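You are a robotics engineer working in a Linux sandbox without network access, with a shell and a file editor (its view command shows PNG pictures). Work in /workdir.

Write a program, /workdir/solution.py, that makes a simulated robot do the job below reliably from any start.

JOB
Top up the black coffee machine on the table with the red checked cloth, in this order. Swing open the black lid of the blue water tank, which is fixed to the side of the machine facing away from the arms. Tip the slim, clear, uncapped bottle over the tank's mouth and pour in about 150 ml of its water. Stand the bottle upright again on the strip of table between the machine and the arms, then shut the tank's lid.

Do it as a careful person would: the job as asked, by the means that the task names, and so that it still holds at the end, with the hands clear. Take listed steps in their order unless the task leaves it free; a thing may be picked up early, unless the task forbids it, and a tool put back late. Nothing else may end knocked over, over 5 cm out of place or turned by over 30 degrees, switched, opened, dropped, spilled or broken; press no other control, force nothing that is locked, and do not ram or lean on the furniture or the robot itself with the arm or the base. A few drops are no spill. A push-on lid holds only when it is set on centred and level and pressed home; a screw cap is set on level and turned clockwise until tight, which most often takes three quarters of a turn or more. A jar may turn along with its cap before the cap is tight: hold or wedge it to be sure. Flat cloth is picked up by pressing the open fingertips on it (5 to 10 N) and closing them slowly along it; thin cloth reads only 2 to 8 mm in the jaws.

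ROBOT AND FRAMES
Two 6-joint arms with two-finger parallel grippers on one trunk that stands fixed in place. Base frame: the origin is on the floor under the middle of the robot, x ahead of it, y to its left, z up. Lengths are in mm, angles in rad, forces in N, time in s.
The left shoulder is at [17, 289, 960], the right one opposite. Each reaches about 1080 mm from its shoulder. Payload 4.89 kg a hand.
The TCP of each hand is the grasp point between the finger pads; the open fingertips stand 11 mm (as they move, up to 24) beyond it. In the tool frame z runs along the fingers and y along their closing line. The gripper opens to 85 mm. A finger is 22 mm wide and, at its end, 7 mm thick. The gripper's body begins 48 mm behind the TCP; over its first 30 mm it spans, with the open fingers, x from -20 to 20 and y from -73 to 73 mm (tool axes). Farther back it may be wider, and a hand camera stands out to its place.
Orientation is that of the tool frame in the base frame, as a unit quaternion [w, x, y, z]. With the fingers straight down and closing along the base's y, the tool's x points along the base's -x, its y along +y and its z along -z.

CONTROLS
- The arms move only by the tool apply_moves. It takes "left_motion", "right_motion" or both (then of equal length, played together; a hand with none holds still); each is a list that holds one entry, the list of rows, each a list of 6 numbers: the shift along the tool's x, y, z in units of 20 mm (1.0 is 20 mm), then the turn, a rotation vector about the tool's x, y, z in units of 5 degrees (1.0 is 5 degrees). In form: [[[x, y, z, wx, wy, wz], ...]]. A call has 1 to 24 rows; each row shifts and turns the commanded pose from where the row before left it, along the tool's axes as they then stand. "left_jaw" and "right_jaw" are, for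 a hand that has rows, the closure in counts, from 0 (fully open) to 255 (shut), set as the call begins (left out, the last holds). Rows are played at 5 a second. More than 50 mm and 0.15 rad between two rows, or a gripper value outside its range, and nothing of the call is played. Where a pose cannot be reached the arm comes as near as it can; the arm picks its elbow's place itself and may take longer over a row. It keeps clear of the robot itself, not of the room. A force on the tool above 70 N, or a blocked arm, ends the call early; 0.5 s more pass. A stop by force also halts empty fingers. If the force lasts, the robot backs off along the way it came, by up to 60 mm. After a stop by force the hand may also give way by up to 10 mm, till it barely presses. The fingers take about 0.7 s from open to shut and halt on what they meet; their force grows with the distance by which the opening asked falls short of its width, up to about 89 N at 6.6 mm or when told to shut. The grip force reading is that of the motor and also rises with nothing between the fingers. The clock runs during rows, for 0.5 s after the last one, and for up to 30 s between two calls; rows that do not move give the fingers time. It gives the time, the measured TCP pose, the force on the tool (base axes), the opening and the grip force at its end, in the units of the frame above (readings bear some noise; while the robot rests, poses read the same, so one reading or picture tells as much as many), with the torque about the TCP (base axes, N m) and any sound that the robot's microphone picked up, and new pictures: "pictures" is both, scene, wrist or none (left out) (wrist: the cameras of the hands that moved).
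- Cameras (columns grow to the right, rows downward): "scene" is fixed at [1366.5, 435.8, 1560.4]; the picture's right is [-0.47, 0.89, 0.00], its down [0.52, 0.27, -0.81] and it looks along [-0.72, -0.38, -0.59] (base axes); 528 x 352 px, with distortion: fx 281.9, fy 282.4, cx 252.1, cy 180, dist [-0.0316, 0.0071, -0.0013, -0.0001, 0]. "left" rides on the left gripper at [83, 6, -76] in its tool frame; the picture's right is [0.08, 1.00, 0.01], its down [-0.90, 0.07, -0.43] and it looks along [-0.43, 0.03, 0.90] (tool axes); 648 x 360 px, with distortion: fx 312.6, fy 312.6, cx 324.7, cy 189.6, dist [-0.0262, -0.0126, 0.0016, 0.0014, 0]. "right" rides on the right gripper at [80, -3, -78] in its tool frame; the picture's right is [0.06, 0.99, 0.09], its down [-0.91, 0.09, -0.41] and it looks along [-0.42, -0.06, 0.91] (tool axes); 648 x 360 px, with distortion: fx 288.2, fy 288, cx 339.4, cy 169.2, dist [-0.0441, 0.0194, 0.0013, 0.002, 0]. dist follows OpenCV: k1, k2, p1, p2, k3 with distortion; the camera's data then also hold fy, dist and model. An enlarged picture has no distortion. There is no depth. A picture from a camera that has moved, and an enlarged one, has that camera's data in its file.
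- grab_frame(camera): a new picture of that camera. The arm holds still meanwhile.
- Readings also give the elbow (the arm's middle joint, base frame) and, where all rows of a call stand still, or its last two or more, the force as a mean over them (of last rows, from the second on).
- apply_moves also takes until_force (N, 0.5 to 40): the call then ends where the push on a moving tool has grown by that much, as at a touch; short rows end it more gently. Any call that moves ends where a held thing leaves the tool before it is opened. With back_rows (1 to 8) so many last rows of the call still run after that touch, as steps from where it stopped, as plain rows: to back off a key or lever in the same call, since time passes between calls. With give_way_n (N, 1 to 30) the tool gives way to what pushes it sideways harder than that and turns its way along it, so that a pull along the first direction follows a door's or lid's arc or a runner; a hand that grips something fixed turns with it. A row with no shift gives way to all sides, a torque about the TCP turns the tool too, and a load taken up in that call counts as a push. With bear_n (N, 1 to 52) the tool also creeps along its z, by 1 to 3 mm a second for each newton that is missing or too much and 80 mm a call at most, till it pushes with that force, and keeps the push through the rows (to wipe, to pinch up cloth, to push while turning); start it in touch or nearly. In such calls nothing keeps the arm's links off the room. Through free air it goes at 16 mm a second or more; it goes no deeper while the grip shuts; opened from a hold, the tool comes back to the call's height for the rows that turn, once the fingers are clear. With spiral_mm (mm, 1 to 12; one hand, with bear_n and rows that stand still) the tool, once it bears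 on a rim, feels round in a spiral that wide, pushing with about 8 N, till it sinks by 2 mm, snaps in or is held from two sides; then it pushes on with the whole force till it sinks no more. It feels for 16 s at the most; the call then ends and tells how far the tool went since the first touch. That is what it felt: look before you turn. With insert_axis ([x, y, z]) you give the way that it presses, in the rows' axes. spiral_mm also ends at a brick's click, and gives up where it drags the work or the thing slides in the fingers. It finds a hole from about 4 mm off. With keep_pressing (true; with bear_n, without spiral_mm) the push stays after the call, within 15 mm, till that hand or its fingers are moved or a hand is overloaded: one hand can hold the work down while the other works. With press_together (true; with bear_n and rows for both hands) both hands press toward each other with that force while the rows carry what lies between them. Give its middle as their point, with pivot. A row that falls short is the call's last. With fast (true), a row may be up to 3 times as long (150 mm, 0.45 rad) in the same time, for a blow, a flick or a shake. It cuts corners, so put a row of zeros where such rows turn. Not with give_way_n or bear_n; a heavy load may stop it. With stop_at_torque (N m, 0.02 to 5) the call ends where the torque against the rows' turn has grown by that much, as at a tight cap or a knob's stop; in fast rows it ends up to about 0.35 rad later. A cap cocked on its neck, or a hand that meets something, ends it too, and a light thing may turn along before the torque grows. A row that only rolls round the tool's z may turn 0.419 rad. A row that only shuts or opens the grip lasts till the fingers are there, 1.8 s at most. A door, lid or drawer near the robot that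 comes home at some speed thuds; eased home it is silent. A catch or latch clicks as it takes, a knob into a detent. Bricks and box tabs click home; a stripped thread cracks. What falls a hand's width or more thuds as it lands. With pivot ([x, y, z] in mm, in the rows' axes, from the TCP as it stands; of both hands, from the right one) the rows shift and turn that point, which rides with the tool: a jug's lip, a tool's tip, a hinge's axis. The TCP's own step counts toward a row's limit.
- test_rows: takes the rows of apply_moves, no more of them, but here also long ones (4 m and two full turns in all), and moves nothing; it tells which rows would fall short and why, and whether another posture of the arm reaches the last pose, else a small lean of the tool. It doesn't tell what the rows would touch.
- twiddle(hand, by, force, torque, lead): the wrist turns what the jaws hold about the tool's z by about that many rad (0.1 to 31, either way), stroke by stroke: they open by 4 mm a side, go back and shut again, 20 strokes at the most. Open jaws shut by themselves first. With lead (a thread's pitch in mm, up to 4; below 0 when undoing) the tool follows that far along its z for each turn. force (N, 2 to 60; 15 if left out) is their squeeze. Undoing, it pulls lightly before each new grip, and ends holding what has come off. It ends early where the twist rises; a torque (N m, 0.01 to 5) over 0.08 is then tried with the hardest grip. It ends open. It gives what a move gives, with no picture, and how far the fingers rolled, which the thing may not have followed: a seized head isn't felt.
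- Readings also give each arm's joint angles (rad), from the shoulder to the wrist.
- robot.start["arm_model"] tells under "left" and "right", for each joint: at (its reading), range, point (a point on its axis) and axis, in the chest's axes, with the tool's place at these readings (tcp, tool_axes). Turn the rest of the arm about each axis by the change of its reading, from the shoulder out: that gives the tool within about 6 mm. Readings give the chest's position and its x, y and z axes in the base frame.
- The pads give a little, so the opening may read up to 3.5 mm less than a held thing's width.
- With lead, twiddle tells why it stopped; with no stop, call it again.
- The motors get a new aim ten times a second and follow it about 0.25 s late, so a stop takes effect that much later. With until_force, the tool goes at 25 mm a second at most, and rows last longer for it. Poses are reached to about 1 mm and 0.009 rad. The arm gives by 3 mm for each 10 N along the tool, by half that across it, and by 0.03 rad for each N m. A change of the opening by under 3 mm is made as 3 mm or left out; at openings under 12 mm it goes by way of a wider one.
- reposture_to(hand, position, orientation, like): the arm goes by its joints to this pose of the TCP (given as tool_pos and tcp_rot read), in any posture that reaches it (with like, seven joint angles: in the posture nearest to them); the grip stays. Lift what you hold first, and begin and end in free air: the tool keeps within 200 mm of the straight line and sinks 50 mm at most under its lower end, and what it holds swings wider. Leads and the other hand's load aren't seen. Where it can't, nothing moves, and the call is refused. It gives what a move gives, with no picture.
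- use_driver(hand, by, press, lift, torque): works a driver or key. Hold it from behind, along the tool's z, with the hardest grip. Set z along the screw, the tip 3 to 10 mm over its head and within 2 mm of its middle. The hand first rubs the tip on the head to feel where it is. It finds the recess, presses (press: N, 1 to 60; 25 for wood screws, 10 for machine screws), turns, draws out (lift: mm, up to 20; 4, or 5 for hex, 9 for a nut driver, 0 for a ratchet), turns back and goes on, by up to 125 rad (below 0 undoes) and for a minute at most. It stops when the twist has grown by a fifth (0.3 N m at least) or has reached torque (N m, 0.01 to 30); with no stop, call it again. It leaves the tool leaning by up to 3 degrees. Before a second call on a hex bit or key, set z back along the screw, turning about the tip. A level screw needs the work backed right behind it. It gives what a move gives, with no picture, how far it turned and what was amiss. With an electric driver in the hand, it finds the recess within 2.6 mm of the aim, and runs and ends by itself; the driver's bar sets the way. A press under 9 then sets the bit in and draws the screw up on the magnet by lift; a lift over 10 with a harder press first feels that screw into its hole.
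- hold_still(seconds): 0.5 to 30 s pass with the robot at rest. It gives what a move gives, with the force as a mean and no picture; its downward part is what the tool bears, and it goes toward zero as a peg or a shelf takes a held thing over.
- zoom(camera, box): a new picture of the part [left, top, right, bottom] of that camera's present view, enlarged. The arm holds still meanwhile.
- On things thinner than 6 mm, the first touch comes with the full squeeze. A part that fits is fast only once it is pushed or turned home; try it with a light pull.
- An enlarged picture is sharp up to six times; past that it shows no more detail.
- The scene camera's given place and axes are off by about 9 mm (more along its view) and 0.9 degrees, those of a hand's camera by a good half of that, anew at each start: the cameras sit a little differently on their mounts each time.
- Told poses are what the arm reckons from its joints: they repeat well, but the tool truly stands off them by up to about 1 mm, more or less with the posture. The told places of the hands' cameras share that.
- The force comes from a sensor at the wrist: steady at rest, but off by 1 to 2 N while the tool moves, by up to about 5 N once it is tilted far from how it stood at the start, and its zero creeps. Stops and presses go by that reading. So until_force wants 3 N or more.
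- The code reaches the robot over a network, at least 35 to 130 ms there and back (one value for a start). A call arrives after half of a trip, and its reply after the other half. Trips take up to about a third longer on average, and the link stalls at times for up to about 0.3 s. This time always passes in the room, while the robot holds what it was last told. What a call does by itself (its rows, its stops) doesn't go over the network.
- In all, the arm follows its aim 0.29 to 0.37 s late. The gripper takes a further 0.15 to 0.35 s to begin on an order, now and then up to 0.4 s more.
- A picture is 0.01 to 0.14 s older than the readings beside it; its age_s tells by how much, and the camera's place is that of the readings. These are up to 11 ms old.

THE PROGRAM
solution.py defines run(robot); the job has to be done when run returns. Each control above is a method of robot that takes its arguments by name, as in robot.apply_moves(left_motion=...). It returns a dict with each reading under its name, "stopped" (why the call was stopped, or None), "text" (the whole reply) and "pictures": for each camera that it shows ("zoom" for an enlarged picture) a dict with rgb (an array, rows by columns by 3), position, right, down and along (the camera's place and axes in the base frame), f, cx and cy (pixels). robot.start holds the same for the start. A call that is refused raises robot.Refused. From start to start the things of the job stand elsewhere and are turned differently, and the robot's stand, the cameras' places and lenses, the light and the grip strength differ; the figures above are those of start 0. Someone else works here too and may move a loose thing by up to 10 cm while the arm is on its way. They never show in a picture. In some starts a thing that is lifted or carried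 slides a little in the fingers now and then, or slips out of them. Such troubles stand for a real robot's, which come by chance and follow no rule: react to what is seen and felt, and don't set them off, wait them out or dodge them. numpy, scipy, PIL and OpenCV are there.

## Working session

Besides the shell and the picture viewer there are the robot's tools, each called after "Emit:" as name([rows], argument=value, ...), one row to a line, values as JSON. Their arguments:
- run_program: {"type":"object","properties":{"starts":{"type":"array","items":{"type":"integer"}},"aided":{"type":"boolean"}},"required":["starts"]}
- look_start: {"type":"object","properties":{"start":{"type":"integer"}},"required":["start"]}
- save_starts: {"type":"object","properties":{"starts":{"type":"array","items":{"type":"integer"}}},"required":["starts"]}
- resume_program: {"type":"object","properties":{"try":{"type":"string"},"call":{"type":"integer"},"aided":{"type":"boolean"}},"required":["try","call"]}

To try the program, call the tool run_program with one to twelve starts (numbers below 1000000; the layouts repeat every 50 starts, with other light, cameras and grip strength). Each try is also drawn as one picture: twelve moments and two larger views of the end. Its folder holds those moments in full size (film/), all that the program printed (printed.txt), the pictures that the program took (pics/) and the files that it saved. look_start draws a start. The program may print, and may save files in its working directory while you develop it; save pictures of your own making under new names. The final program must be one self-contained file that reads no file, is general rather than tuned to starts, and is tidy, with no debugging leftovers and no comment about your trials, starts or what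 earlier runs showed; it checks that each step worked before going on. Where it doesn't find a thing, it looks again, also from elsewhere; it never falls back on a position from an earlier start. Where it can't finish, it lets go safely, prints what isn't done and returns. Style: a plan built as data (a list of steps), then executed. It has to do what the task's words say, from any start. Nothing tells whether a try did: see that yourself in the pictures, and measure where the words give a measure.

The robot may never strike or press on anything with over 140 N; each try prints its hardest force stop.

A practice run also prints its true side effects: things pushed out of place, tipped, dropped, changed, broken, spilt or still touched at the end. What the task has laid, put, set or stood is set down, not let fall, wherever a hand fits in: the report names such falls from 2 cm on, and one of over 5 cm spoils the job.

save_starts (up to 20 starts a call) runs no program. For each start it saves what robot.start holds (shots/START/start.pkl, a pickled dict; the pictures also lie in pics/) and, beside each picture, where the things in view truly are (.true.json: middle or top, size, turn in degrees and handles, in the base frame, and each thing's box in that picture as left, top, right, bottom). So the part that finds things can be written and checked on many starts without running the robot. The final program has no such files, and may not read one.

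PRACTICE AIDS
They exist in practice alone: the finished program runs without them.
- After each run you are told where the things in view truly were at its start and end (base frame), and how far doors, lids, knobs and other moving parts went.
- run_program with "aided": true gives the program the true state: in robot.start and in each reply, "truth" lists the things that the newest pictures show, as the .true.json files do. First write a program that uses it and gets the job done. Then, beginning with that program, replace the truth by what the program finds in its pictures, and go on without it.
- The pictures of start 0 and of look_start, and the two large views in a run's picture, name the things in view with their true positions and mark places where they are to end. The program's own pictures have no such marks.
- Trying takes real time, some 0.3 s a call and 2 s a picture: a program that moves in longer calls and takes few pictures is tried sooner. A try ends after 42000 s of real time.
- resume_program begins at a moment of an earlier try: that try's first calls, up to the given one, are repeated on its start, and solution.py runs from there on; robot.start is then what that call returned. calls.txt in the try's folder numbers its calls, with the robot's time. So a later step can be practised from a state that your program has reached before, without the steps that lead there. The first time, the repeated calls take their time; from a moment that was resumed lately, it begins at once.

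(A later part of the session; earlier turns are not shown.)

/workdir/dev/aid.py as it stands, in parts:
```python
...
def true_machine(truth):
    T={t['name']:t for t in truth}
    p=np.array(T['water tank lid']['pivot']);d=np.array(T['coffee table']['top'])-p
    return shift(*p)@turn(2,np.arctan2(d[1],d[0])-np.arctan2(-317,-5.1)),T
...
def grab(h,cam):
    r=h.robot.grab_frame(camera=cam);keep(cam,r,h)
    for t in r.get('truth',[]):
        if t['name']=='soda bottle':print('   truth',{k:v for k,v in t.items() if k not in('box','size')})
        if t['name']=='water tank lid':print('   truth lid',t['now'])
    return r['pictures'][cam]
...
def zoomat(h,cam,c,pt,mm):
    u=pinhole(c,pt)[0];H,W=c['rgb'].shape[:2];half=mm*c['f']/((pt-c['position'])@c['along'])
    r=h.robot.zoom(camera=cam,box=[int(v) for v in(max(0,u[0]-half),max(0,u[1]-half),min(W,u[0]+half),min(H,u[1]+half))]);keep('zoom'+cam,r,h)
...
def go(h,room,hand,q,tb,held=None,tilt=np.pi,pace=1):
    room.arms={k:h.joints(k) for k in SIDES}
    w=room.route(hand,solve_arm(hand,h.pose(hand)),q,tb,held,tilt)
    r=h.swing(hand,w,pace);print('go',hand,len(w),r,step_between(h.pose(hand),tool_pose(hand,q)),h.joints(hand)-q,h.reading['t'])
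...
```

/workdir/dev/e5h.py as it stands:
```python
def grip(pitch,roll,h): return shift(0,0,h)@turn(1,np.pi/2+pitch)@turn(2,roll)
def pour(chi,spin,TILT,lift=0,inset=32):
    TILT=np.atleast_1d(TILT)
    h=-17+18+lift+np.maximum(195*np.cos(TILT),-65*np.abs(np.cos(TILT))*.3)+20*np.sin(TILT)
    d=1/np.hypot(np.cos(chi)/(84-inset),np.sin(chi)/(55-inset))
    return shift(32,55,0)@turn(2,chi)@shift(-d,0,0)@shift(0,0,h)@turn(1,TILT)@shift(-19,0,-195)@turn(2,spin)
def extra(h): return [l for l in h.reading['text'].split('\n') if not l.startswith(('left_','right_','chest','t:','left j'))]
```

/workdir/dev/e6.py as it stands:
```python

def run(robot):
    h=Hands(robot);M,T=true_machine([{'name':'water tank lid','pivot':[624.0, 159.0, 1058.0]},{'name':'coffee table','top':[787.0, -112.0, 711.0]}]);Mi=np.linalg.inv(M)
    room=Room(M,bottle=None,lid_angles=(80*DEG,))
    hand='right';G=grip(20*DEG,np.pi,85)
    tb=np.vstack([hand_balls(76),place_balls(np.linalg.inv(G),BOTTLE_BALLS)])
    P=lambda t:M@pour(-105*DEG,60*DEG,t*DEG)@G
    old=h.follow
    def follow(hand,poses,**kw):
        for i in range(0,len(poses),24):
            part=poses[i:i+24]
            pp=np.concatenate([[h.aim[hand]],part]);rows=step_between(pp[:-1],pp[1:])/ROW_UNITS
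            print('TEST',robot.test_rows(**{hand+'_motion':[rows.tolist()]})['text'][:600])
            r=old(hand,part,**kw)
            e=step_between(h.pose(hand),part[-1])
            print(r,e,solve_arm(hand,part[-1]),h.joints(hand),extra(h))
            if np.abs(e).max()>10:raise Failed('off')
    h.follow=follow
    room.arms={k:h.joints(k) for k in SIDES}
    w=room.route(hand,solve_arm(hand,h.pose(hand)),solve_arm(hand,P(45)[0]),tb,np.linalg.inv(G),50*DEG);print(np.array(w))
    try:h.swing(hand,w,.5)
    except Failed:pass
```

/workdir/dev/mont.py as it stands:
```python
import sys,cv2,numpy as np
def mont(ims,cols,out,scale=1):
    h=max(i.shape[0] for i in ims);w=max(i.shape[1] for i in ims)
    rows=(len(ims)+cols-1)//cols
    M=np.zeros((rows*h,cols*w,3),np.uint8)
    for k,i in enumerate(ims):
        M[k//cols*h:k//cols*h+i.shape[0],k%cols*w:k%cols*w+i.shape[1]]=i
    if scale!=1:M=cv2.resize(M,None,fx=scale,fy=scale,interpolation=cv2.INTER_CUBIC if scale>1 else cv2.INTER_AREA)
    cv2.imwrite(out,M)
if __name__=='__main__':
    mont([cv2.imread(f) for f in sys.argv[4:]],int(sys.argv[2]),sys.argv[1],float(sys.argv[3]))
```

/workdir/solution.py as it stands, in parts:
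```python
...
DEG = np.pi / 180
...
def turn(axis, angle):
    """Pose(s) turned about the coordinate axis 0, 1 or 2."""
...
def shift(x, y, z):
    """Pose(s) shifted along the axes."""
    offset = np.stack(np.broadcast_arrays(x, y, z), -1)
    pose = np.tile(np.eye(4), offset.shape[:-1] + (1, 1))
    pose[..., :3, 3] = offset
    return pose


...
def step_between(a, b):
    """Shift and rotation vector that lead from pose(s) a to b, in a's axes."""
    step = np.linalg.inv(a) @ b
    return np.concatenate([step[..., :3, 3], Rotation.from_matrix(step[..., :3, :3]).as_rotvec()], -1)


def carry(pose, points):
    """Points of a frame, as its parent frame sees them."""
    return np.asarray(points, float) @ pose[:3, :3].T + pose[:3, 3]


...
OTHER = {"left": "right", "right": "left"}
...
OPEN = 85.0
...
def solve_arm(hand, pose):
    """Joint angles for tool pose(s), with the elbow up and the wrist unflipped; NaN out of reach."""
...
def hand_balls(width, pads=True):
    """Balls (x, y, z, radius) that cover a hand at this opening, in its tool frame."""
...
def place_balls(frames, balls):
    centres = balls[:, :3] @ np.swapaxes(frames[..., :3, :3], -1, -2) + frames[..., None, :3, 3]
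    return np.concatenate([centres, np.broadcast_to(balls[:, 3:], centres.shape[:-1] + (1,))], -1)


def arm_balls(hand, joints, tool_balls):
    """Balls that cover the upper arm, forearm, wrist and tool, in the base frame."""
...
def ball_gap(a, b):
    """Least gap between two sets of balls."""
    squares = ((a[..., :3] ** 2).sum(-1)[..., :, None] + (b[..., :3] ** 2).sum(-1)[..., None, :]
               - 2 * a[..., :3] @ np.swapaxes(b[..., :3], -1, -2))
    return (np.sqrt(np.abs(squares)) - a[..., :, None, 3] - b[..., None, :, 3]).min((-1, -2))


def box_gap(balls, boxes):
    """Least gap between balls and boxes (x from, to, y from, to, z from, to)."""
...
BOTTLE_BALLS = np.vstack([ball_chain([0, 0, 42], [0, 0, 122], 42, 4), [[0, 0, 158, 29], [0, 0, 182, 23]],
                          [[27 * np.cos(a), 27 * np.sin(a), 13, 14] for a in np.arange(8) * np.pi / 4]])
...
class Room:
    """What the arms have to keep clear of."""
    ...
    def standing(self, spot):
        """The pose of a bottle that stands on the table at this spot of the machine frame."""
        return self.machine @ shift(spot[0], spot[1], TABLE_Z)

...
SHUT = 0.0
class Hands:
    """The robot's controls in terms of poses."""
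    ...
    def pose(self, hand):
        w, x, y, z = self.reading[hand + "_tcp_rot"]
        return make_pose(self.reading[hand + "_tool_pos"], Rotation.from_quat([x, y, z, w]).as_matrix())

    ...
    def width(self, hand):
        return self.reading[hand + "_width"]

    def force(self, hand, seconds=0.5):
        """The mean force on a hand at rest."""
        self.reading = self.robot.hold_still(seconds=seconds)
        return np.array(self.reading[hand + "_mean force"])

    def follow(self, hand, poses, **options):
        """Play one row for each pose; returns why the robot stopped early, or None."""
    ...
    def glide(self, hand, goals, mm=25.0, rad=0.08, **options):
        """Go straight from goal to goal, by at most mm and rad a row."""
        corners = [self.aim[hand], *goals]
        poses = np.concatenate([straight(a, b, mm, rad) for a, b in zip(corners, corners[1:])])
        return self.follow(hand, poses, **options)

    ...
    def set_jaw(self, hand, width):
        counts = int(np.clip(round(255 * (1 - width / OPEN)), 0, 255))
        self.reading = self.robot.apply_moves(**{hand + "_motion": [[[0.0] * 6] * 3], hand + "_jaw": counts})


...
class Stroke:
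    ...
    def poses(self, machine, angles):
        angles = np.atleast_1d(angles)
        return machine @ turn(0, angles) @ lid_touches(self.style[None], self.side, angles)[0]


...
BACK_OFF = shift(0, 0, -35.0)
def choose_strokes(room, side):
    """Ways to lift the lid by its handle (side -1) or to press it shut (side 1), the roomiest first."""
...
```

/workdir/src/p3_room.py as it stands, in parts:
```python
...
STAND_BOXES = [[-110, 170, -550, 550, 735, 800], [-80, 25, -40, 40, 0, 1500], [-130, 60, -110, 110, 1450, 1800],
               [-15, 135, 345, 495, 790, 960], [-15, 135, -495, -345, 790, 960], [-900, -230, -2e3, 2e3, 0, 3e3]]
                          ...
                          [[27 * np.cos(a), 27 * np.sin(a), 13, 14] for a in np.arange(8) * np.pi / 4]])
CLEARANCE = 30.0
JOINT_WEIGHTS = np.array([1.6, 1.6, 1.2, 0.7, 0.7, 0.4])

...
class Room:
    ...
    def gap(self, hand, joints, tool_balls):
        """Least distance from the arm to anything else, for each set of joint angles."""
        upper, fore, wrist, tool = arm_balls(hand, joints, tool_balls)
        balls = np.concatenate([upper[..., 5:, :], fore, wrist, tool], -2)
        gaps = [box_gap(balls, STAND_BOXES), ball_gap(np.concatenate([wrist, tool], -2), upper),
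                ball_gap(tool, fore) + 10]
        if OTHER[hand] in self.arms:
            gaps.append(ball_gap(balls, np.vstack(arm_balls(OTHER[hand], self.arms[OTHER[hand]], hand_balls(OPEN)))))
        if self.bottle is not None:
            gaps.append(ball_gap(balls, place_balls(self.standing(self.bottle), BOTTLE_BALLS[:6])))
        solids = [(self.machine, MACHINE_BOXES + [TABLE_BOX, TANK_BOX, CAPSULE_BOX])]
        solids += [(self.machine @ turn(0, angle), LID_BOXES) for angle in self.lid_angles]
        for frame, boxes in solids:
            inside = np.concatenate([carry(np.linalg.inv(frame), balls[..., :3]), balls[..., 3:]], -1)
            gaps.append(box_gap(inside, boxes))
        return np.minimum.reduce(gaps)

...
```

```bash
cd /workdir && python3 - <<'EOF'
s=open('src/p3_room.py').read()
old=s[s.index("        gaps = [box_gap(balls, STAND_BOXES)"):s.index("        if self.bottle is not None:")]
new='''        own = [box_gap(balls, STAND_BOXES), ball_gap(np.concatenate([wrist, tool], -2), upper),
               ball_gap(tool, np.concatenate([fore, wrist[..., :1, :]], -2))]
        if OTHER[hand] in self.arms:
            own.append(ball_gap(balls, np.vstack(arm_balls(OTHER[hand], self.arms[OTHER[hand]], hand_balls(OPEN)))))
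        gaps = [2 * (np.minimum.reduce(own) - OWN_CLEARANCE)]
'''
s=s.replace(old,new).replace("CLEARANCE = 30.0\n","CLEARANCE, OWN_CLEARANCE = 30.0, 21.0\n")
open('src/p3_room.py','w').write(s)
EOF
cat src/p*.py dev/aid.py dev/e5h.py dev/e6.py > solution.py
```

```text
(no output)
```

Emit:
resume_program(try="runs/009_start2", call=88, aided=true)

```text
start 2: the program ran to its end; ended at 151 s after 10 calls; force stops 0; side effects: soda bottle tipped; soda bottle is still touched; picture: runs/012_start2/film.png
truly, at the start (base frame, mm): water tank lid middle [620.0, 226.0, 1051.0], turned to -0.0 degrees (shut 0.0, open 80.0); soda bottle middle [605.0, -223.0, 808.0], turned 4.0 degrees; coffee machine water tank middle [623.0, 221.0, 914.0], turned -58.0 degrees; coffee table top [787.0, -112.0, 711.0], turned -148.0 degrees; paper cup middle [622.0, 86.0, 1225.0], turned 175.0 degrees; paper cup middle [622.0, 86.0, 1191.0], turned 175.0 degrees; paper cup middle [622.0, 86.0, 1156.0], turned 175.0 degrees; capsule flap middle [565.0, 14.0, 1020.0], turned to -0.0 degrees (shut 0.0, open 85.0); paper cup middle [622.0, 86.0, 1122.0], turned 175.0 degrees; paper cup middle [678.0, -3.0, 1122.0], turned 175.0 degrees; paper cup middle [685.0, 131.0, 1225.0], turned 175.0 degrees; small coffee button middle [656.0, -40.0, 1021.0], slid to -0.0 (shut 0.0, open 4.0); paper cup middle [685.0, 131.0, 1191.0], turned 175.0 degrees; paper cup middle [685.0, 131.0, 1156.0], turned 175.0 degrees; paper cup middle [685.0, 131.0, 1122.0], turned 175.0 degrees; large coffee button middle [656.0, -40.0, 981.0], slid to -0.0 (shut 0.0, open 4.0)
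truly, at the end (base frame, mm): water tank lid middle [642.0, 191.0, 1114.0], turned to 80.0 degrees (shut 0.0, open 80.0); soda bottle middle [594.0, 324.0, 1155.0], turned -122.0 degrees; coffee machine water tank middle [623.0, 221.0, 914.0], turned -58.0 degrees; coffee table top [787.0, -112.0, 711.0], turned -148.0 degrees; paper cup middle [685.0, 131.0, 1156.0], turned 175.0 degrees; paper cup middle [685.0, 131.0, 1122.0], turned 175.0 degrees; paper cup middle [685.0, 131.0, 1191.0], turned 175.0 degrees; paper cup middle [685.0, 131.0, 1225.0], turned 175.0 degrees; paper cup middle [622.0, 86.0, 1156.0], turned 175.0 degrees; paper cup middle [622.0, 86.0, 1122.0], turned 175.0 degrees; paper cup middle [622.0, 86.0, 1191.0], turned 175.0 degrees; paper cup middle [622.0, 86.0, 1225.0], turned 175.0 degrees; sugar sachet middle [762.0, 76.0, 1139.0], turned 29.0 degrees; sugar sachet middle [749.0, 68.0, 1133.0], turned 28.0 degrees; sugar sachet middle [750.0, 68.0, 1121.0], turned 34.0 degrees; sugar sachet middle [746.0, 66.0, 1116.0], turned 31.0 degrees
truly, parts that move: water tank lid turns from 0 (shut) to 80 (open) degrees: -0 at the start, -0 to 80 on the way, 80 at the end; capsule flap turns from 0 (shut) to 85 (open) degrees: -0 at the start, -0 to -0 on the way, -0 at the end; small coffee button slides from 0 (shut) to 4 (open) mm: -0 at the start, -0 to -0 on the way, -0 at the end; large coffee button slides from 0 (shut) to 4 (open) mm: -0 at the start, -0 to -0 on the way, -0 at the end; hot water button slides from 0 (shut) to 4 (open) mm: -0 at the start, -0 to -0 on the way, -0 at the end; used capsule drawer slides from 0 (shut) to 100 (open) mm: 0 at the start, 0 to 0 on the way, 0 at the end; coffee machine power switch turns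 from 0 (shut) to 90 (open) degrees: 90 at the start, 90 to 90 on the way, 90 at the end
[[-0.27  0.63  1.76  1.48  0.58  0.58]
 [ 0.06  0.33  1.77  1.33  1.26  0.13]
 [ 0.79  0.33  1.38  1.1   1.76  0.1 ]
 [ 1.09  0.52  0.77  1.47  2.34 -1.7 ]
 [ 0.88  0.65  0.91  2.44  2.08 -2.1 ]
 [ 0.96  0.84  0.8   2.44  2.18 -1.78]]
TEST every row is in reach
None [ 0.1  -0.09 -0.72  0.    0.   -0.  ] [0.09 0.33 1.75 1.32 1.28 0.13] [0.09 0.33 1.75 1.33 1.28 0.13] ["right joints allow a turn about the tool's z of: [2.793, -3.142]"]
TEST every row is in reach
None [ 1.59 -0.06  0.14  0.   -0.   -0.  ] [ 0.81  0.34  1.33  1.13  1.8  -0.04] [ 0.81  0.35  1.33  1.13  1.8  -0.04] ["right joints allow a turn about the tool's z of: [2.967, -2.967]"]
TEST every row is in reach
None [ 0.46  1.8  -0.97  0.   -0.01 -0.  ] [ 1.01  0.47  0.93  1.38  2.19 -1.25] [ 1.01  0.48  0.92  1.37  2.2  -1.24] ["right joints allow a turn about the tool's z of: [4.189, -1.745]"]
TEST every row is in reach
None [-0.89 -0.04 -2.24  0.01 -0.01 -0.  ] [ 0.9   0.63  0.89  2.32  2.11 -2.05] [ 0.9   0.64  0.88  2.32  2.12 -2.04] ["right joints allow a turn about the tool's z of: [5.061, -0.873]"]
TEST every row is in reach
None [-0.38  0.14 -2.59  0.   -0.01  0.  ] [ 0.96  0.84  0.8   2.44  2.18 -1.78] [ 0.96  0.85  0.79  2.44  2.19 -1.78] ["right joints allow a turn about the tool's z of: [4.712, -1.222]"]
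```

```bash
cd /workdir && tail -2 runs/012_start2/calls.txt && cat > dev/e8.py <<'EOF'
def run(robot):
    h=Hands(robot);M,T=true_machine([{'name':'water tank lid','pivot':[624.0, 159.0, 1058.0]},{'name':'coffee table','top':[787.0, -112.0, 711.0]}]);Mi=np.linalg.inv(M)
    hand='right';G=grip(20*DEG,np.pi,85)
    P=lambda t:M@pour(-105*DEG,60*DEG,t*DEG)@G
    h.aim[hand]=P(45)[0]
    def tip(a,b,step=2):
        n=int(np.ceil(abs(b-a)/step));r=h.follow(hand,P(np.linspace(a,b,n+1)[1:]))
        if r or len(extra(h))>1:print(r,extra(h))
    def mom():return np.array(h.reading[hand+'_moment'])
    tip(45,60);f0=h.force(hand,3);print(f0,mom(),h.reading['t']);grab(h,hand);c=grab(h,'scene')
    for t in [66,69,72,74,76,78,80,82,84,86,88,90,92,94,97,100,105]:
        tip(60,t-2);tip(t-2,t,1)
        grab(h,hand)
        if t in(80,86):zoomat(h,'scene',c,carry(M,[32,55,0]),150)
        F=[]
        for k in range(6):
            F.append(h.force(hand,1)[2]-f0[2])
            if len(extra(h))>1:print(extra(h))
        m=mom();tip(t,60)
        print(t,np.array(F),m,'back',h.force(hand,3)-f0,h.force(hand,3)-f0,mom(),h.reading['t'],h.width(hand))
        grab(h,hand)
EOF
cat src/p*.py dev/aid.py dev/e5h.py dev/e8.py > solution.py
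```

```text
97 147.6 s test_rows
98 150.8 s apply_moves
```

Emit:
resume_program(try="runs/012_start2", call=98)

```text
start 2: the program ran to its end; ended at 575 s after 227 calls; force stops 0; side effects: soda bottle tipped; soda bottle is still touched; picture: runs/013_start2/film.png
truly, at the start (base frame, mm): water tank lid middle [620.0, 226.0, 1051.0], turned to -0.0 degrees (shut 0.0, open 80.0); soda bottle middle [605.0, -223.0, 808.0], turned 4.0 degrees; coffee machine water tank middle [623.0, 221.0, 914.0], turned -58.0 degrees; coffee table top [787.0, -112.0, 711.0], turned -148.0 degrees; paper cup middle [622.0, 86.0, 1225.0], turned 175.0 degrees; paper cup middle [622.0, 86.0, 1191.0], turned 175.0 degrees; paper cup middle [622.0, 86.0, 1156.0], turned 175.0 degrees; capsule flap middle [565.0, 14.0, 1020.0], turned to -0.0 degrees (shut 0.0, open 85.0); paper cup middle [622.0, 86.0, 1122.0], turned 175.0 degrees; paper cup middle [678.0, -3.0, 1122.0], turned 175.0 degrees; paper cup middle [685.0, 131.0, 1225.0], turned 175.0 degrees; small coffee button middle [656.0, -40.0, 1021.0], slid to -0.0 (shut 0.0, open 4.0); paper cup middle [685.0, 131.0, 1191.0], turned 175.0 degrees; paper cup middle [685.0, 131.0, 1156.0], turned 175.0 degrees; paper cup middle [685.0, 131.0, 1122.0], turned 175.0 degrees; large coffee button middle [656.0, -40.0, 981.0], slid to -0.0 (shut 0.0, open 4.0)
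truly, at the end (base frame, mm): water tank lid middle [642.0, 191.0, 1114.0], turned to 80.0 degrees (shut 0.0, open 80.0); soda bottle middle [590.0, 335.0, 1140.0], turned -131.0 degrees; coffee machine water tank middle [623.0, 221.0, 914.0], turned -58.0 degrees; coffee table top [787.0, -112.0, 711.0], turned -148.0 degrees; paper cup middle [685.0, 131.0, 1122.0], turned 175.0 degrees; paper cup middle [685.0, 131.0, 1156.0], turned 175.0 degrees; paper cup middle [685.0, 131.0, 1191.0], turned 175.0 degrees; paper cup middle [685.0, 131.0, 1225.0], turned 175.0 degrees; paper cup middle [622.0, 86.0, 1122.0], turned 175.0 degrees; paper cup middle [622.0, 86.0, 1156.0], turned 175.0 degrees; paper cup middle [622.0, 86.0, 1191.0], turned 175.0 degrees; paper cup middle [622.0, 86.0, 1225.0], turned 175.0 degrees; sugar sachet middle [757.0, 73.0, 1127.0], turned 36.0 degrees; sugar sachet middle [762.0, 76.0, 1139.0], turned 29.0 degrees; sugar sachet middle [749.0, 68.0, 1133.0], turned 28.0 degrees; sugar sachet middle [750.0, 68.0, 1121.0], turned 34.0 degrees
truly, parts that move: water tank lid turns from 0 (shut) to 80 (open) degrees: -0 at the start, -0 to 80 on the way, 80 at the end; capsule flap turns from 0 (shut) to 85 (open) degrees: -0 at the start, -0 to -0 on the way, -0 at the end; small coffee button slides from 0 (shut) to 4 (open) mm: -0 at the start, -0 to -0 on the way, -0 at the end; large coffee button slides from 0 (shut) to 4 (open) mm: -0 at the start, -0 to -0 on the way, -0 at the end; hot water button slides from 0 (shut) to 4 (open) mm: -0 at the start, -0 to -0 on the way, -0 at the end; used capsule drawer slides from 0 (shut) to 100 (open) mm: 0 at the start, 0 to 0 on the way, 0 at the end; coffee machine power switch turns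 from 0 (shut) to 90 (open) degrees: 90 at the start, 90 to 90 on the way, 90 at the end
[-1.08 -3.87 -1.99] [0.2  0.08 0.33] 156.7
66 [-0.3  -0.28 -0.25 -0.24 -0.23 -0.23] [0.24 0.04 0.33] back [-0.37 -0.09 -0.29] [-0.33 -0.12 -0.3 ] [ 0.26 -0.02  0.33] 177.8 78.7
69 [-0.05 -0.05 -0.01  0.01  0.   -0.01] [0.19 0.09 0.33] back [-0.06 -0.09 -0.34] [-0.09 -0.17 -0.36] [0.26 0.05 0.36] 199.5 78.7
72 [-0.12 -0.11 -0.1  -0.11 -0.1  -0.06] [0.24 0.07 0.33] back [ 0.03 -0.07 -0.44] [ 0.05 -0.08 -0.48] [0.26 0.02 0.35] 221.6 78.7
74 [-0.2  -0.2  -0.2  -0.18 -0.15 -0.18] [0.22 0.07 0.32] back [-0.06 -0.27 -0.5 ] [-0.1  -0.29 -0.55] [0.28 0.   0.39] 244.0 78.7
76 [-0.01  0.    0.   -0.01  0.   -0.01] [0.24 0.07 0.34] back [ 0.17 -0.28 -0.45] [ 0.19 -0.26 -0.43] [0.28 0.07 0.37] 266.9 78.7
78 [0.31 0.3  0.3  0.28 0.28 0.29] [0.24 0.09 0.34] back [-0.05 -0.41 -0.57] [ 0.01 -0.37 -0.57] [0.29 0.03 0.37] 290.1 78.7
80 [-0.16 -0.13 -0.14 -0.15 -0.17 -0.23] [0.26 0.03 0.31] back [ 0.02 -0.14 -0.41] [ 0.02 -0.14 -0.37] [0.27 0.03 0.35] 313.9 78.7
82 [0.17 0.16 0.17 0.15 0.13 0.07] [0.21 0.07 0.25] back [ 0.06 -0.03 -0.66] [ 0.11 -0.05 -0.64] [0.27 0.01 0.35] 338.0 78.7
84 [-0.11 -0.14 -0.17 -0.19 -0.22 -0.23] [0.21 0.03 0.26] back [ 0.07 -0.26 -0.54] [-0.01 -0.26 -0.49] [0.26 0.04 0.34] 362.6 78.7
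86 [-0.04 -0.05 -0.01  0.01  0.   -0.02] [0.22 0.07 0.28] back [-0.11  0.17 -0.67] [-0.12  0.17 -0.72] [ 0.26 -0.01  0.32] 387.6 78.7
88 [-0.36 -0.32 -0.3  -0.25 -0.24 -0.24] [0.24 0.04 0.25] back [ 0.1   0.22 -0.62] [ 0.03  0.2  -0.56] [ 0.24 -0.01  0.31] 412.9 78.7
90 [0.27 0.33 0.39 0.46 0.48 0.45] [0.21 0.07 0.25] back [ 0.02  0.02 -0.05] [ 0.08 -0.02 -0.06] [0.26 0.03 0.34] 438.5 78.7
92 [0.01 0.13 0.21 0.28 0.31 0.35] [0.24 0.04 0.25] back [-0.01 -0.01  0.38] [-0.01 -0.08  0.39] [0.28 0.04 0.36] 464.6 78.7
94 [0.51 0.61 0.68 0.69 0.74 0.75] [0.22 0.07 0.22] back [ 0.06 -0.34  0.89] [ 0.02 -0.33  0.89] [0.28 0.04 0.35] 491.0 78.7
97 [0.76 0.85 0.95 0.96 0.97 0.98] [0.25 0.03 0.24] back [ 0.23 -0.09  1.18] [ 0.21 -0.12  1.2 ] [0.32 0.05 0.37] 518.3 78.7
100 [1.23 1.28 1.3  1.35 1.34 1.33] [0.22 0.07 0.21] back [ 0.03 -0.52  1.38] [ 0.05 -0.52  1.36] [0.36 0.05 0.39] 546.0 78.7
105 [1.55 1.55 1.56 1.56 1.54 1.55] [0.2  0.08 0.24] back [ 0.07 -0.74  1.43] [ 0.07 -0.78  1.4 ] [0.4  0.02 0.43] 574.8 78.7
```

```bash
cd /workdir && ls runs/013_start2/*.pkl | tr '\n' ' ' && ls runs/013_start2/pics/*.png | tr '\n' ' '; P=(runs/013_start2/pics/*right.png); python3 dev/mont.py pics/m13.png 3 0.75 ${P[0]} ${P[13]} ${P[19]} ${P[21]} ${P[23]} ${P[25]} ${P[27]} ${P[29]} ${P[31]} ${P[33]} ${P[26]} ${P[34]}
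```

```text
runs/013_start2/000_right.pkl runs/013_start2/001_scene.pkl runs/013_start2/002_right.pkl runs/013_start2/003_right.pkl runs/013_start2/004_right.pkl runs/013_start2/005_right.pkl runs/013_start2/006_right.pkl runs/013_start2/007_right.pkl runs/013_start2/008_right.pkl runs/013_start2/009_right.pkl runs/013_start2/010_right.pkl runs/013_start2/011_right.pkl runs/013_start2/012_right.pkl runs/013_start2/013_right.pkl runs/013_start2/014_right.pkl runs/013_start2/015_zoomscene.pkl runs/013_start2/016_right.pkl runs/013_start2/017_right.pkl runs/013_start2/018_right.pkl runs/013_start2/019_right.pkl runs/013_start2/020_right.pkl runs/013_start2/021_right.pkl runs/013_start2/022_zoomscene.pkl runs/013_start2/023_right.pkl runs/013_start2/024_right.pkl runs/013_start2/025_right.pkl runs/013_start2/026_right.pkl runs/013_start2/027_right.pkl runs/013_start2/028_right.pkl runs/013_start2/029_right.pkl runs/013_start2/030_right.pkl runs/013_start2/031_right.pkl runs/013_start2/032_right.pkl runs/013_start2/033_right.pkl runs/013_start2/034_right.pkl runs/013_start2/035_right.pkl runs/013_start2/036_right.pkl runs/013_start2/037_right.pkl runs/013_start2/pics/129_right.png runs/013_start2/pics/130_scene.png runs/013_start2/pics/133_right.png runs/013_start2/pics/145_right.png runs/013_start2/pics/148_right.png runs/013_start2/pics/160_right.png runs/013_start2/pics/163_right.png runs/013_start2/pics/174_right.png runs/013_start2/pics/178_right.png runs/013_start2/pics/189_right.png runs/013_start2/pics/192_right.png runs/013_start2/pics/204_right.png runs/013_start2/pics/207_right.png runs/013_start2/pics/218_right.png runs/013_start2/pics/221_right.png runs/013_start2/pics/222_zoom.png runs/013_start2/pics/233_right.png runs/013_start2/pics/237_right.png runs/013_start2/pics/248_right.png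 runs/013_start2/pics/251_right.png runs/013_start2/pics/262_right.png runs/013_start2/pics/265_right.png runs/013_start2/pics/266_zoom.png runs/013_start2/pics/277_right.png runs/013_start2/pics/281_right.png runs/013_start2/pics/291_right.png runs/013_start2/pics/295_right.png runs/013_start2/pics/306_right.png runs/013_start2/pics/309_right.png runs/013_start2/pics/320_right.png runs/013_start2/pics/323_right.png runs/013_start2/pics/334_right.png runs/013_start2/pics/337_right.png runs/013_start2/pics/348_right.png runs/013_start2/pics/351_right.png runs/013_start2/pics/362_right.png runs/013_start2/pics/365_right.png runs/013_start2/pics/376_right.png 
```

View /workdir/pics/m13.png

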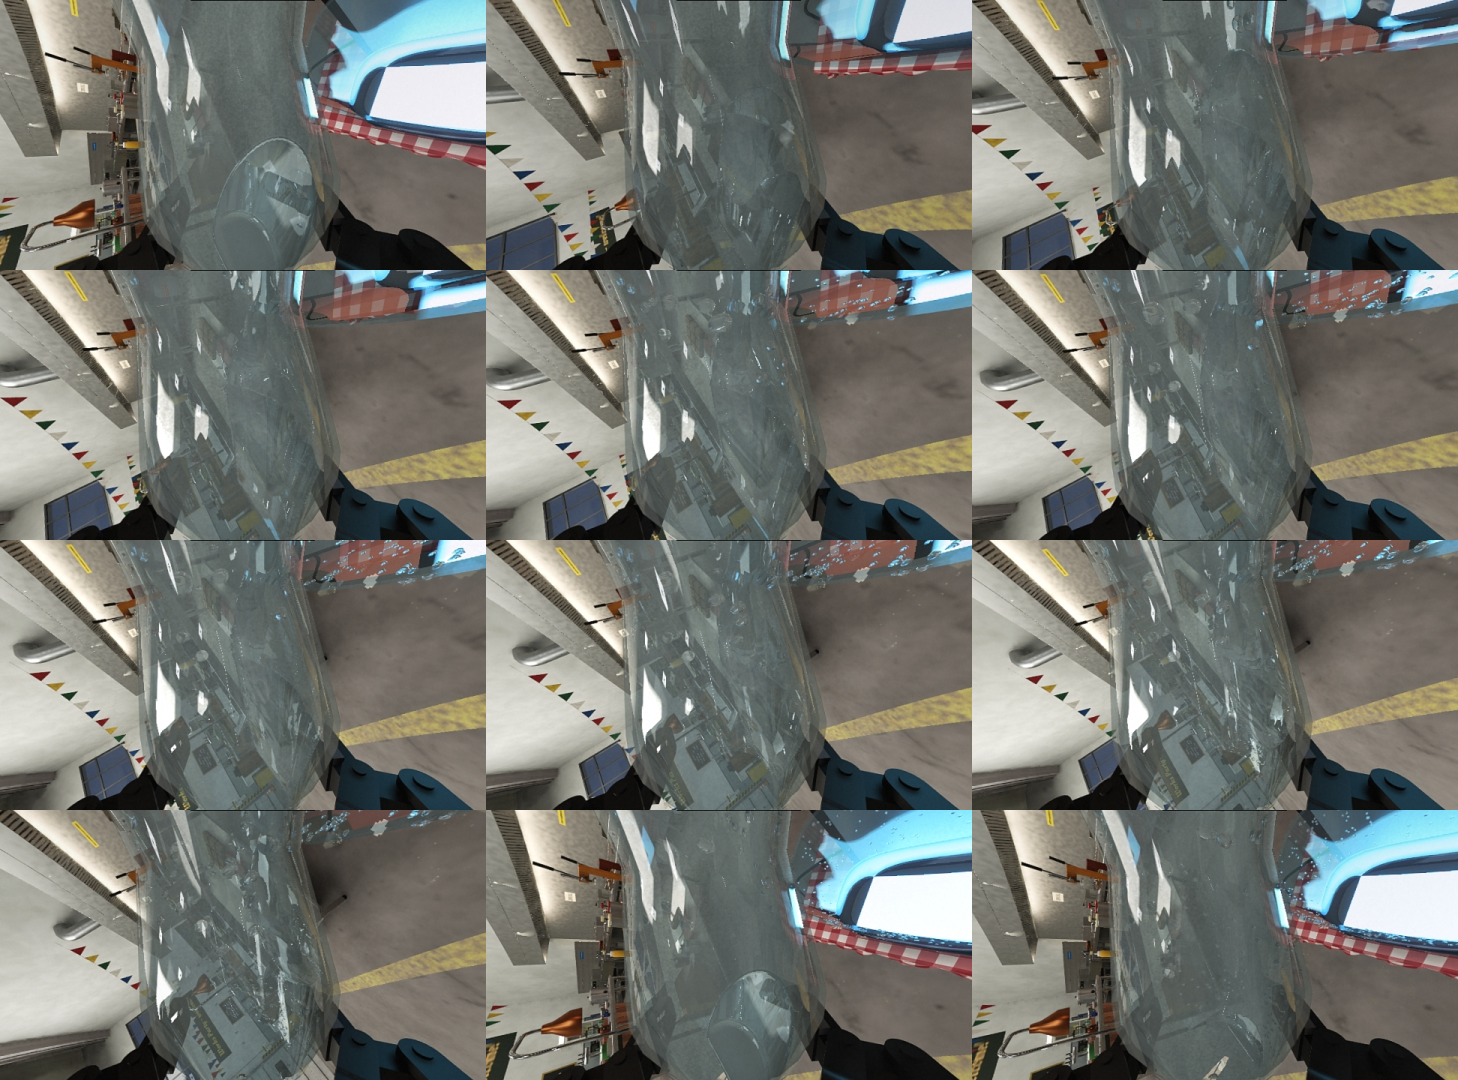

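```bash
cd /workdir && ls runs/004_start0/pics/*.png runs/007_start2/pics/*.png runs/009_start2/pics/*.png | tr '\n' ' '; python3 dev/mont.py pics/m4.png 4 0.55 runs/004_start0/pics/*.png; python3 dev/mont.py pics/m7.png 4 0.55 runs/007_start2/pics/*.png runs/009_start2/pics/09*.png runs/009_start2/pics/10*.png
```

```text
runs/004_start0/pics/000_left.png runs/004_start0/pics/000_right.png runs/004_start0/pics/000_scene.png runs/004_start0/pics/001_zoom.png runs/004_start0/pics/002_zoom.png runs/004_start0/pics/004_left.png runs/004_start0/pics/005_zoom.png runs/004_start0/pics/006_scene.png runs/004_start0/pics/008_left.png runs/004_start0/pics/009_zoom.png runs/004_start0/pics/010_scene.png runs/004_start0/pics/012_left.png runs/004_start0/pics/013_zoom.png runs/004_start0/pics/014_scene.png runs/004_start0/pics/016_right.png runs/004_start0/pics/017_zoom.png runs/004_start0/pics/018_scene.png runs/004_start0/pics/020_right.png runs/004_start0/pics/021_zoom.png runs/004_start0/pics/022_scene.png runs/007_start2/pics/000_left.png runs/007_start2/pics/000_right.png runs/007_start2/pics/000_scene.png runs/007_start2/pics/023_left.png runs/007_start2/pics/024_zoom.png runs/007_start2/pics/027_left.png runs/007_start2/pics/028_zoom.png runs/009_start2/pics/091_right.png runs/009_start2/pics/095_right.png runs/009_start2/pics/103_right.png runs/009_start2/pics/107_right.png runs/009_start2/pics/121_right.png runs/009_start2/pics/122_scene.png 
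```

View /workdir/pics/m4.png

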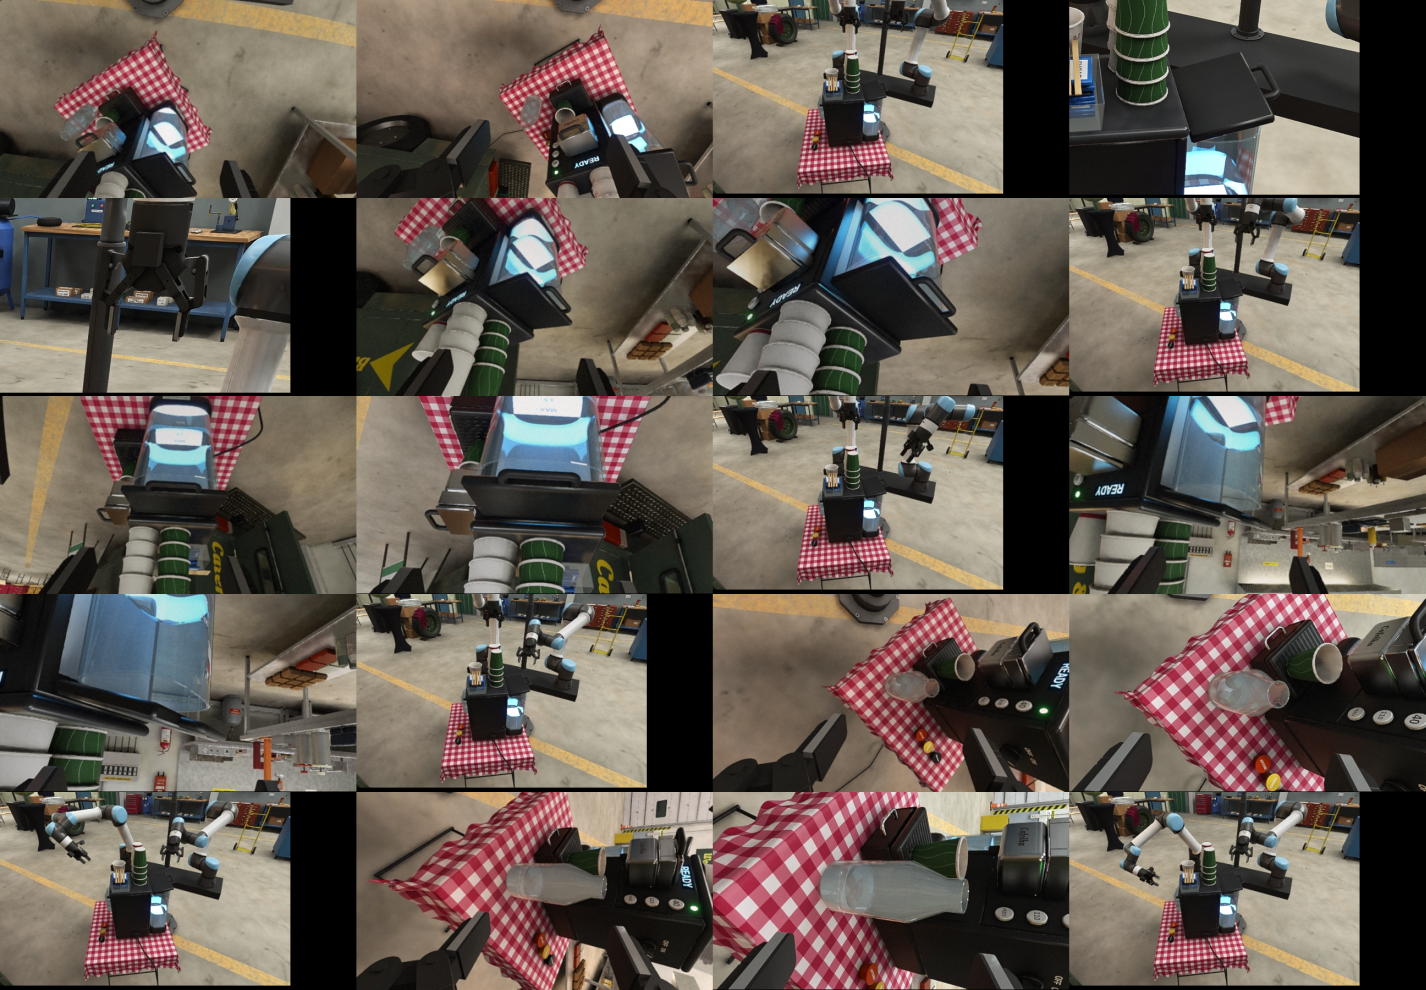

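View /workdir/pics/m7.png

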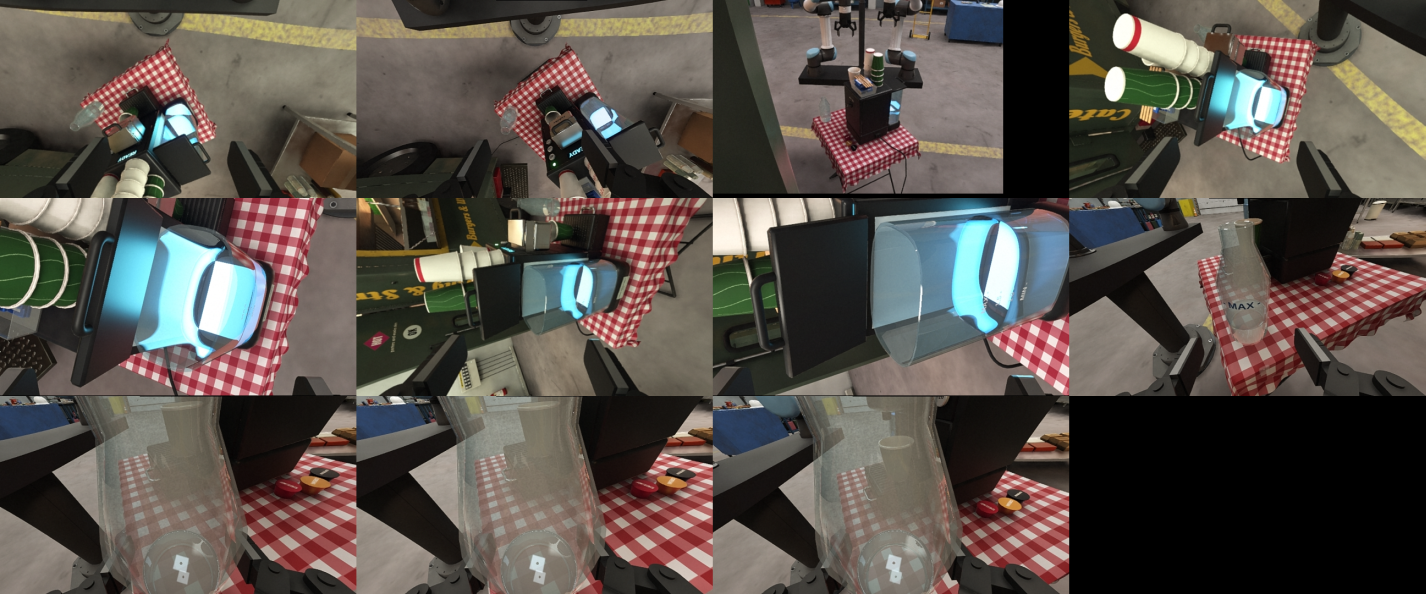

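```bash
cd /workdir && python3 dev/mont.py pics/m4.png 2 1.3 runs/004_start0/pics/021_zoom.png runs/009_start2/pics/091_right.png runs/009_start2/pics/107_right.png runs/013_start2/pics/129_right.png runs/013_start2/pics/222_zoom.png runs/013_start2/pics/266_zoom.png
```

```text
(no output)
```

View /workdir/pics/m4.png

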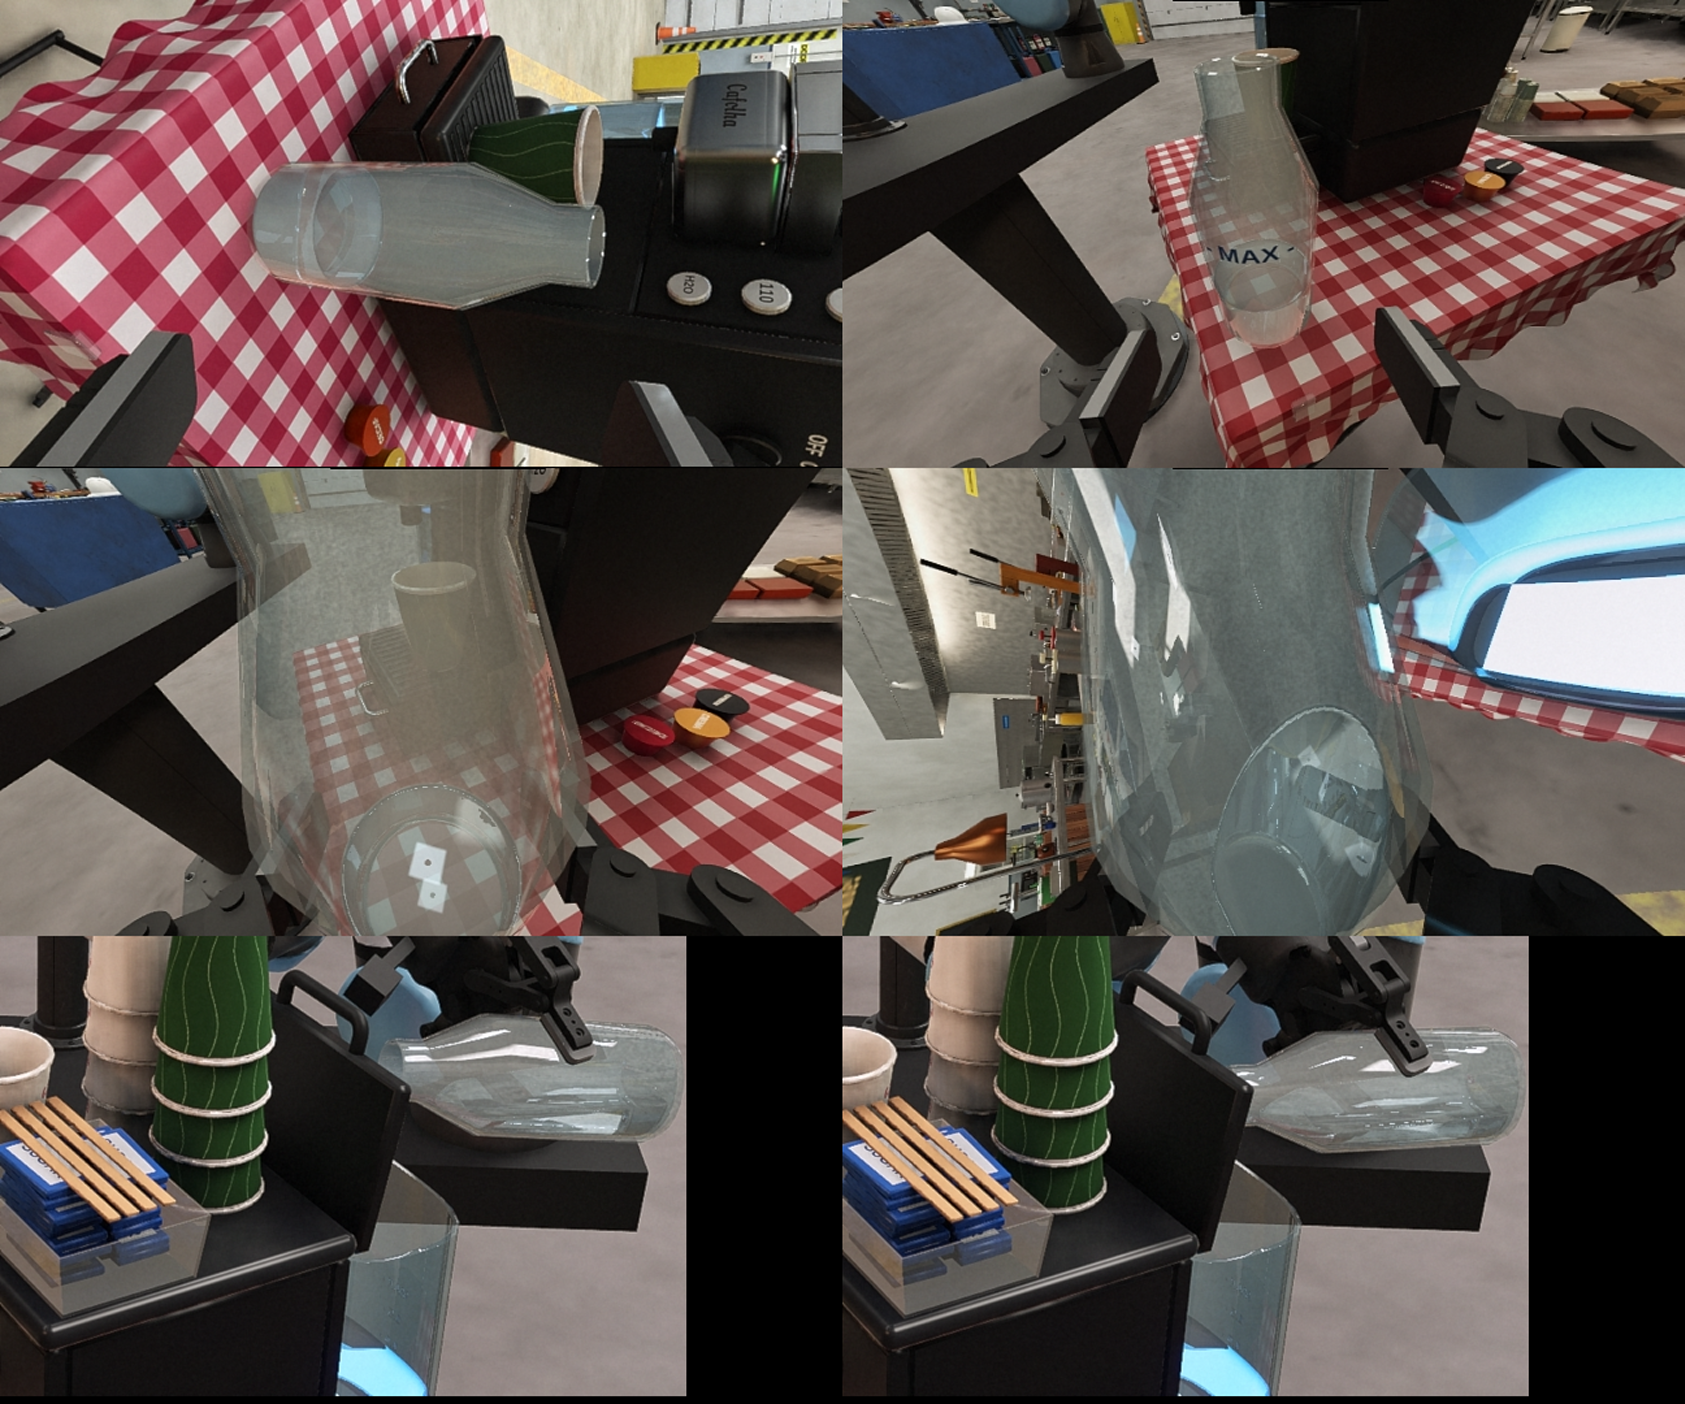

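```bash
cd /workdir && tail -1 runs/013_start2/calls.txt && cat > dev/e9.py <<'EOF'
def run(robot):
    h=Hands(robot);M,T=true_machine([{'name':'water tank lid','pivot':[624.0, 159.0, 1058.0]},{'name':'coffee table','top':[787.0, -112.0, 711.0]}]);Mi=np.linalg.inv(M)
    hand='right';G=grip(20*DEG,np.pi,85)
    room=Room(M,bottle=None,lid_angles=(80*DEG,))
    P=lambda t:M@pour(-105*DEG,60*DEG,t*DEG)@G
    h.aim[hand]=P(60)[0]
    h.follow(hand,P(np.arange(57,44,-3)))
    tb=np.vstack([hand_balls(76),place_balls(np.linalg.inv(G),BOTTLE_BALLS)])
    B=room.standing([-160,-317])@turn(2,70*DEG)
    go(h,room,hand,solve_arm(hand,shift(0,0,70)@B@G),tb,np.linalg.inv(G),50*DEG,0.5)
    grab(h,hand)
    h.glide(hand,[shift(0,0,15)@B@G],mm=10);f0=h.force(hand)
    print(h.glide(hand,[shift(0,0,-10)@B@G],mm=1.5,until_force=4),h.pose(hand)[2,3]-(B@G)[2,3],h.force(hand)-f0,extra(h))
    h.set_jaw(hand,OPEN);print(extra(h),h.width(hand));grab(h,hand)
    h.glide(hand,[h.aim[hand]@shift(0,0,-110)],mm=10);grab(h,hand)
    room.bottle=np.array([-160,-317])
    go(h,room,hand,np.array([-0.3,-0.25,1.3,1.0,1.57,0]),hand_balls(OPEN))
    found=choose_strokes(room,1)
    for f in found[:3]:print(f)
    st=found[0][1];hand=st.hand
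    h.set_jaw(hand,SHUT)
    p0=st.poses(M,86*DEG)[0]
    go(h,room,hand,solve_arm(hand,p0@BACK_OFF),hand_balls(SHUT))
    h.glide(hand,[p0],mm=10);f0=h.force(hand)
    for a in [80,70,60,50,40,30,20,15,10,8,6,5,4,3,2,1,0,-1,-2,-3,-4,-5,-6,-7,-8,-9,-10]:
        r=h.glide(hand,st.poses(M,a*DEG),mm=5,until_force=25)
        t=extra(h)
        f=h.force(hand)-f0
        print(a,r,(M@turn(0,a*DEG))[:3,:3].T@f,step_between(h.pose(hand),st.poses(M,a*DEG)[0]),t,extra(h))
        if a in(40,8,4,2,0,-2):grab(h,hand)
        if np.linalg.norm(f)>50:break
    pe=st.poses(M,6*DEG)[0]
    h.glide(hand,[pe,pe@BACK_OFF],mm=10);grab(h,hand)
EOF
cat src/p*.py dev/aid.py dev/e5h.py dev/e9.py > solution.py
```

```text
325 574.9 s grab_frame
```

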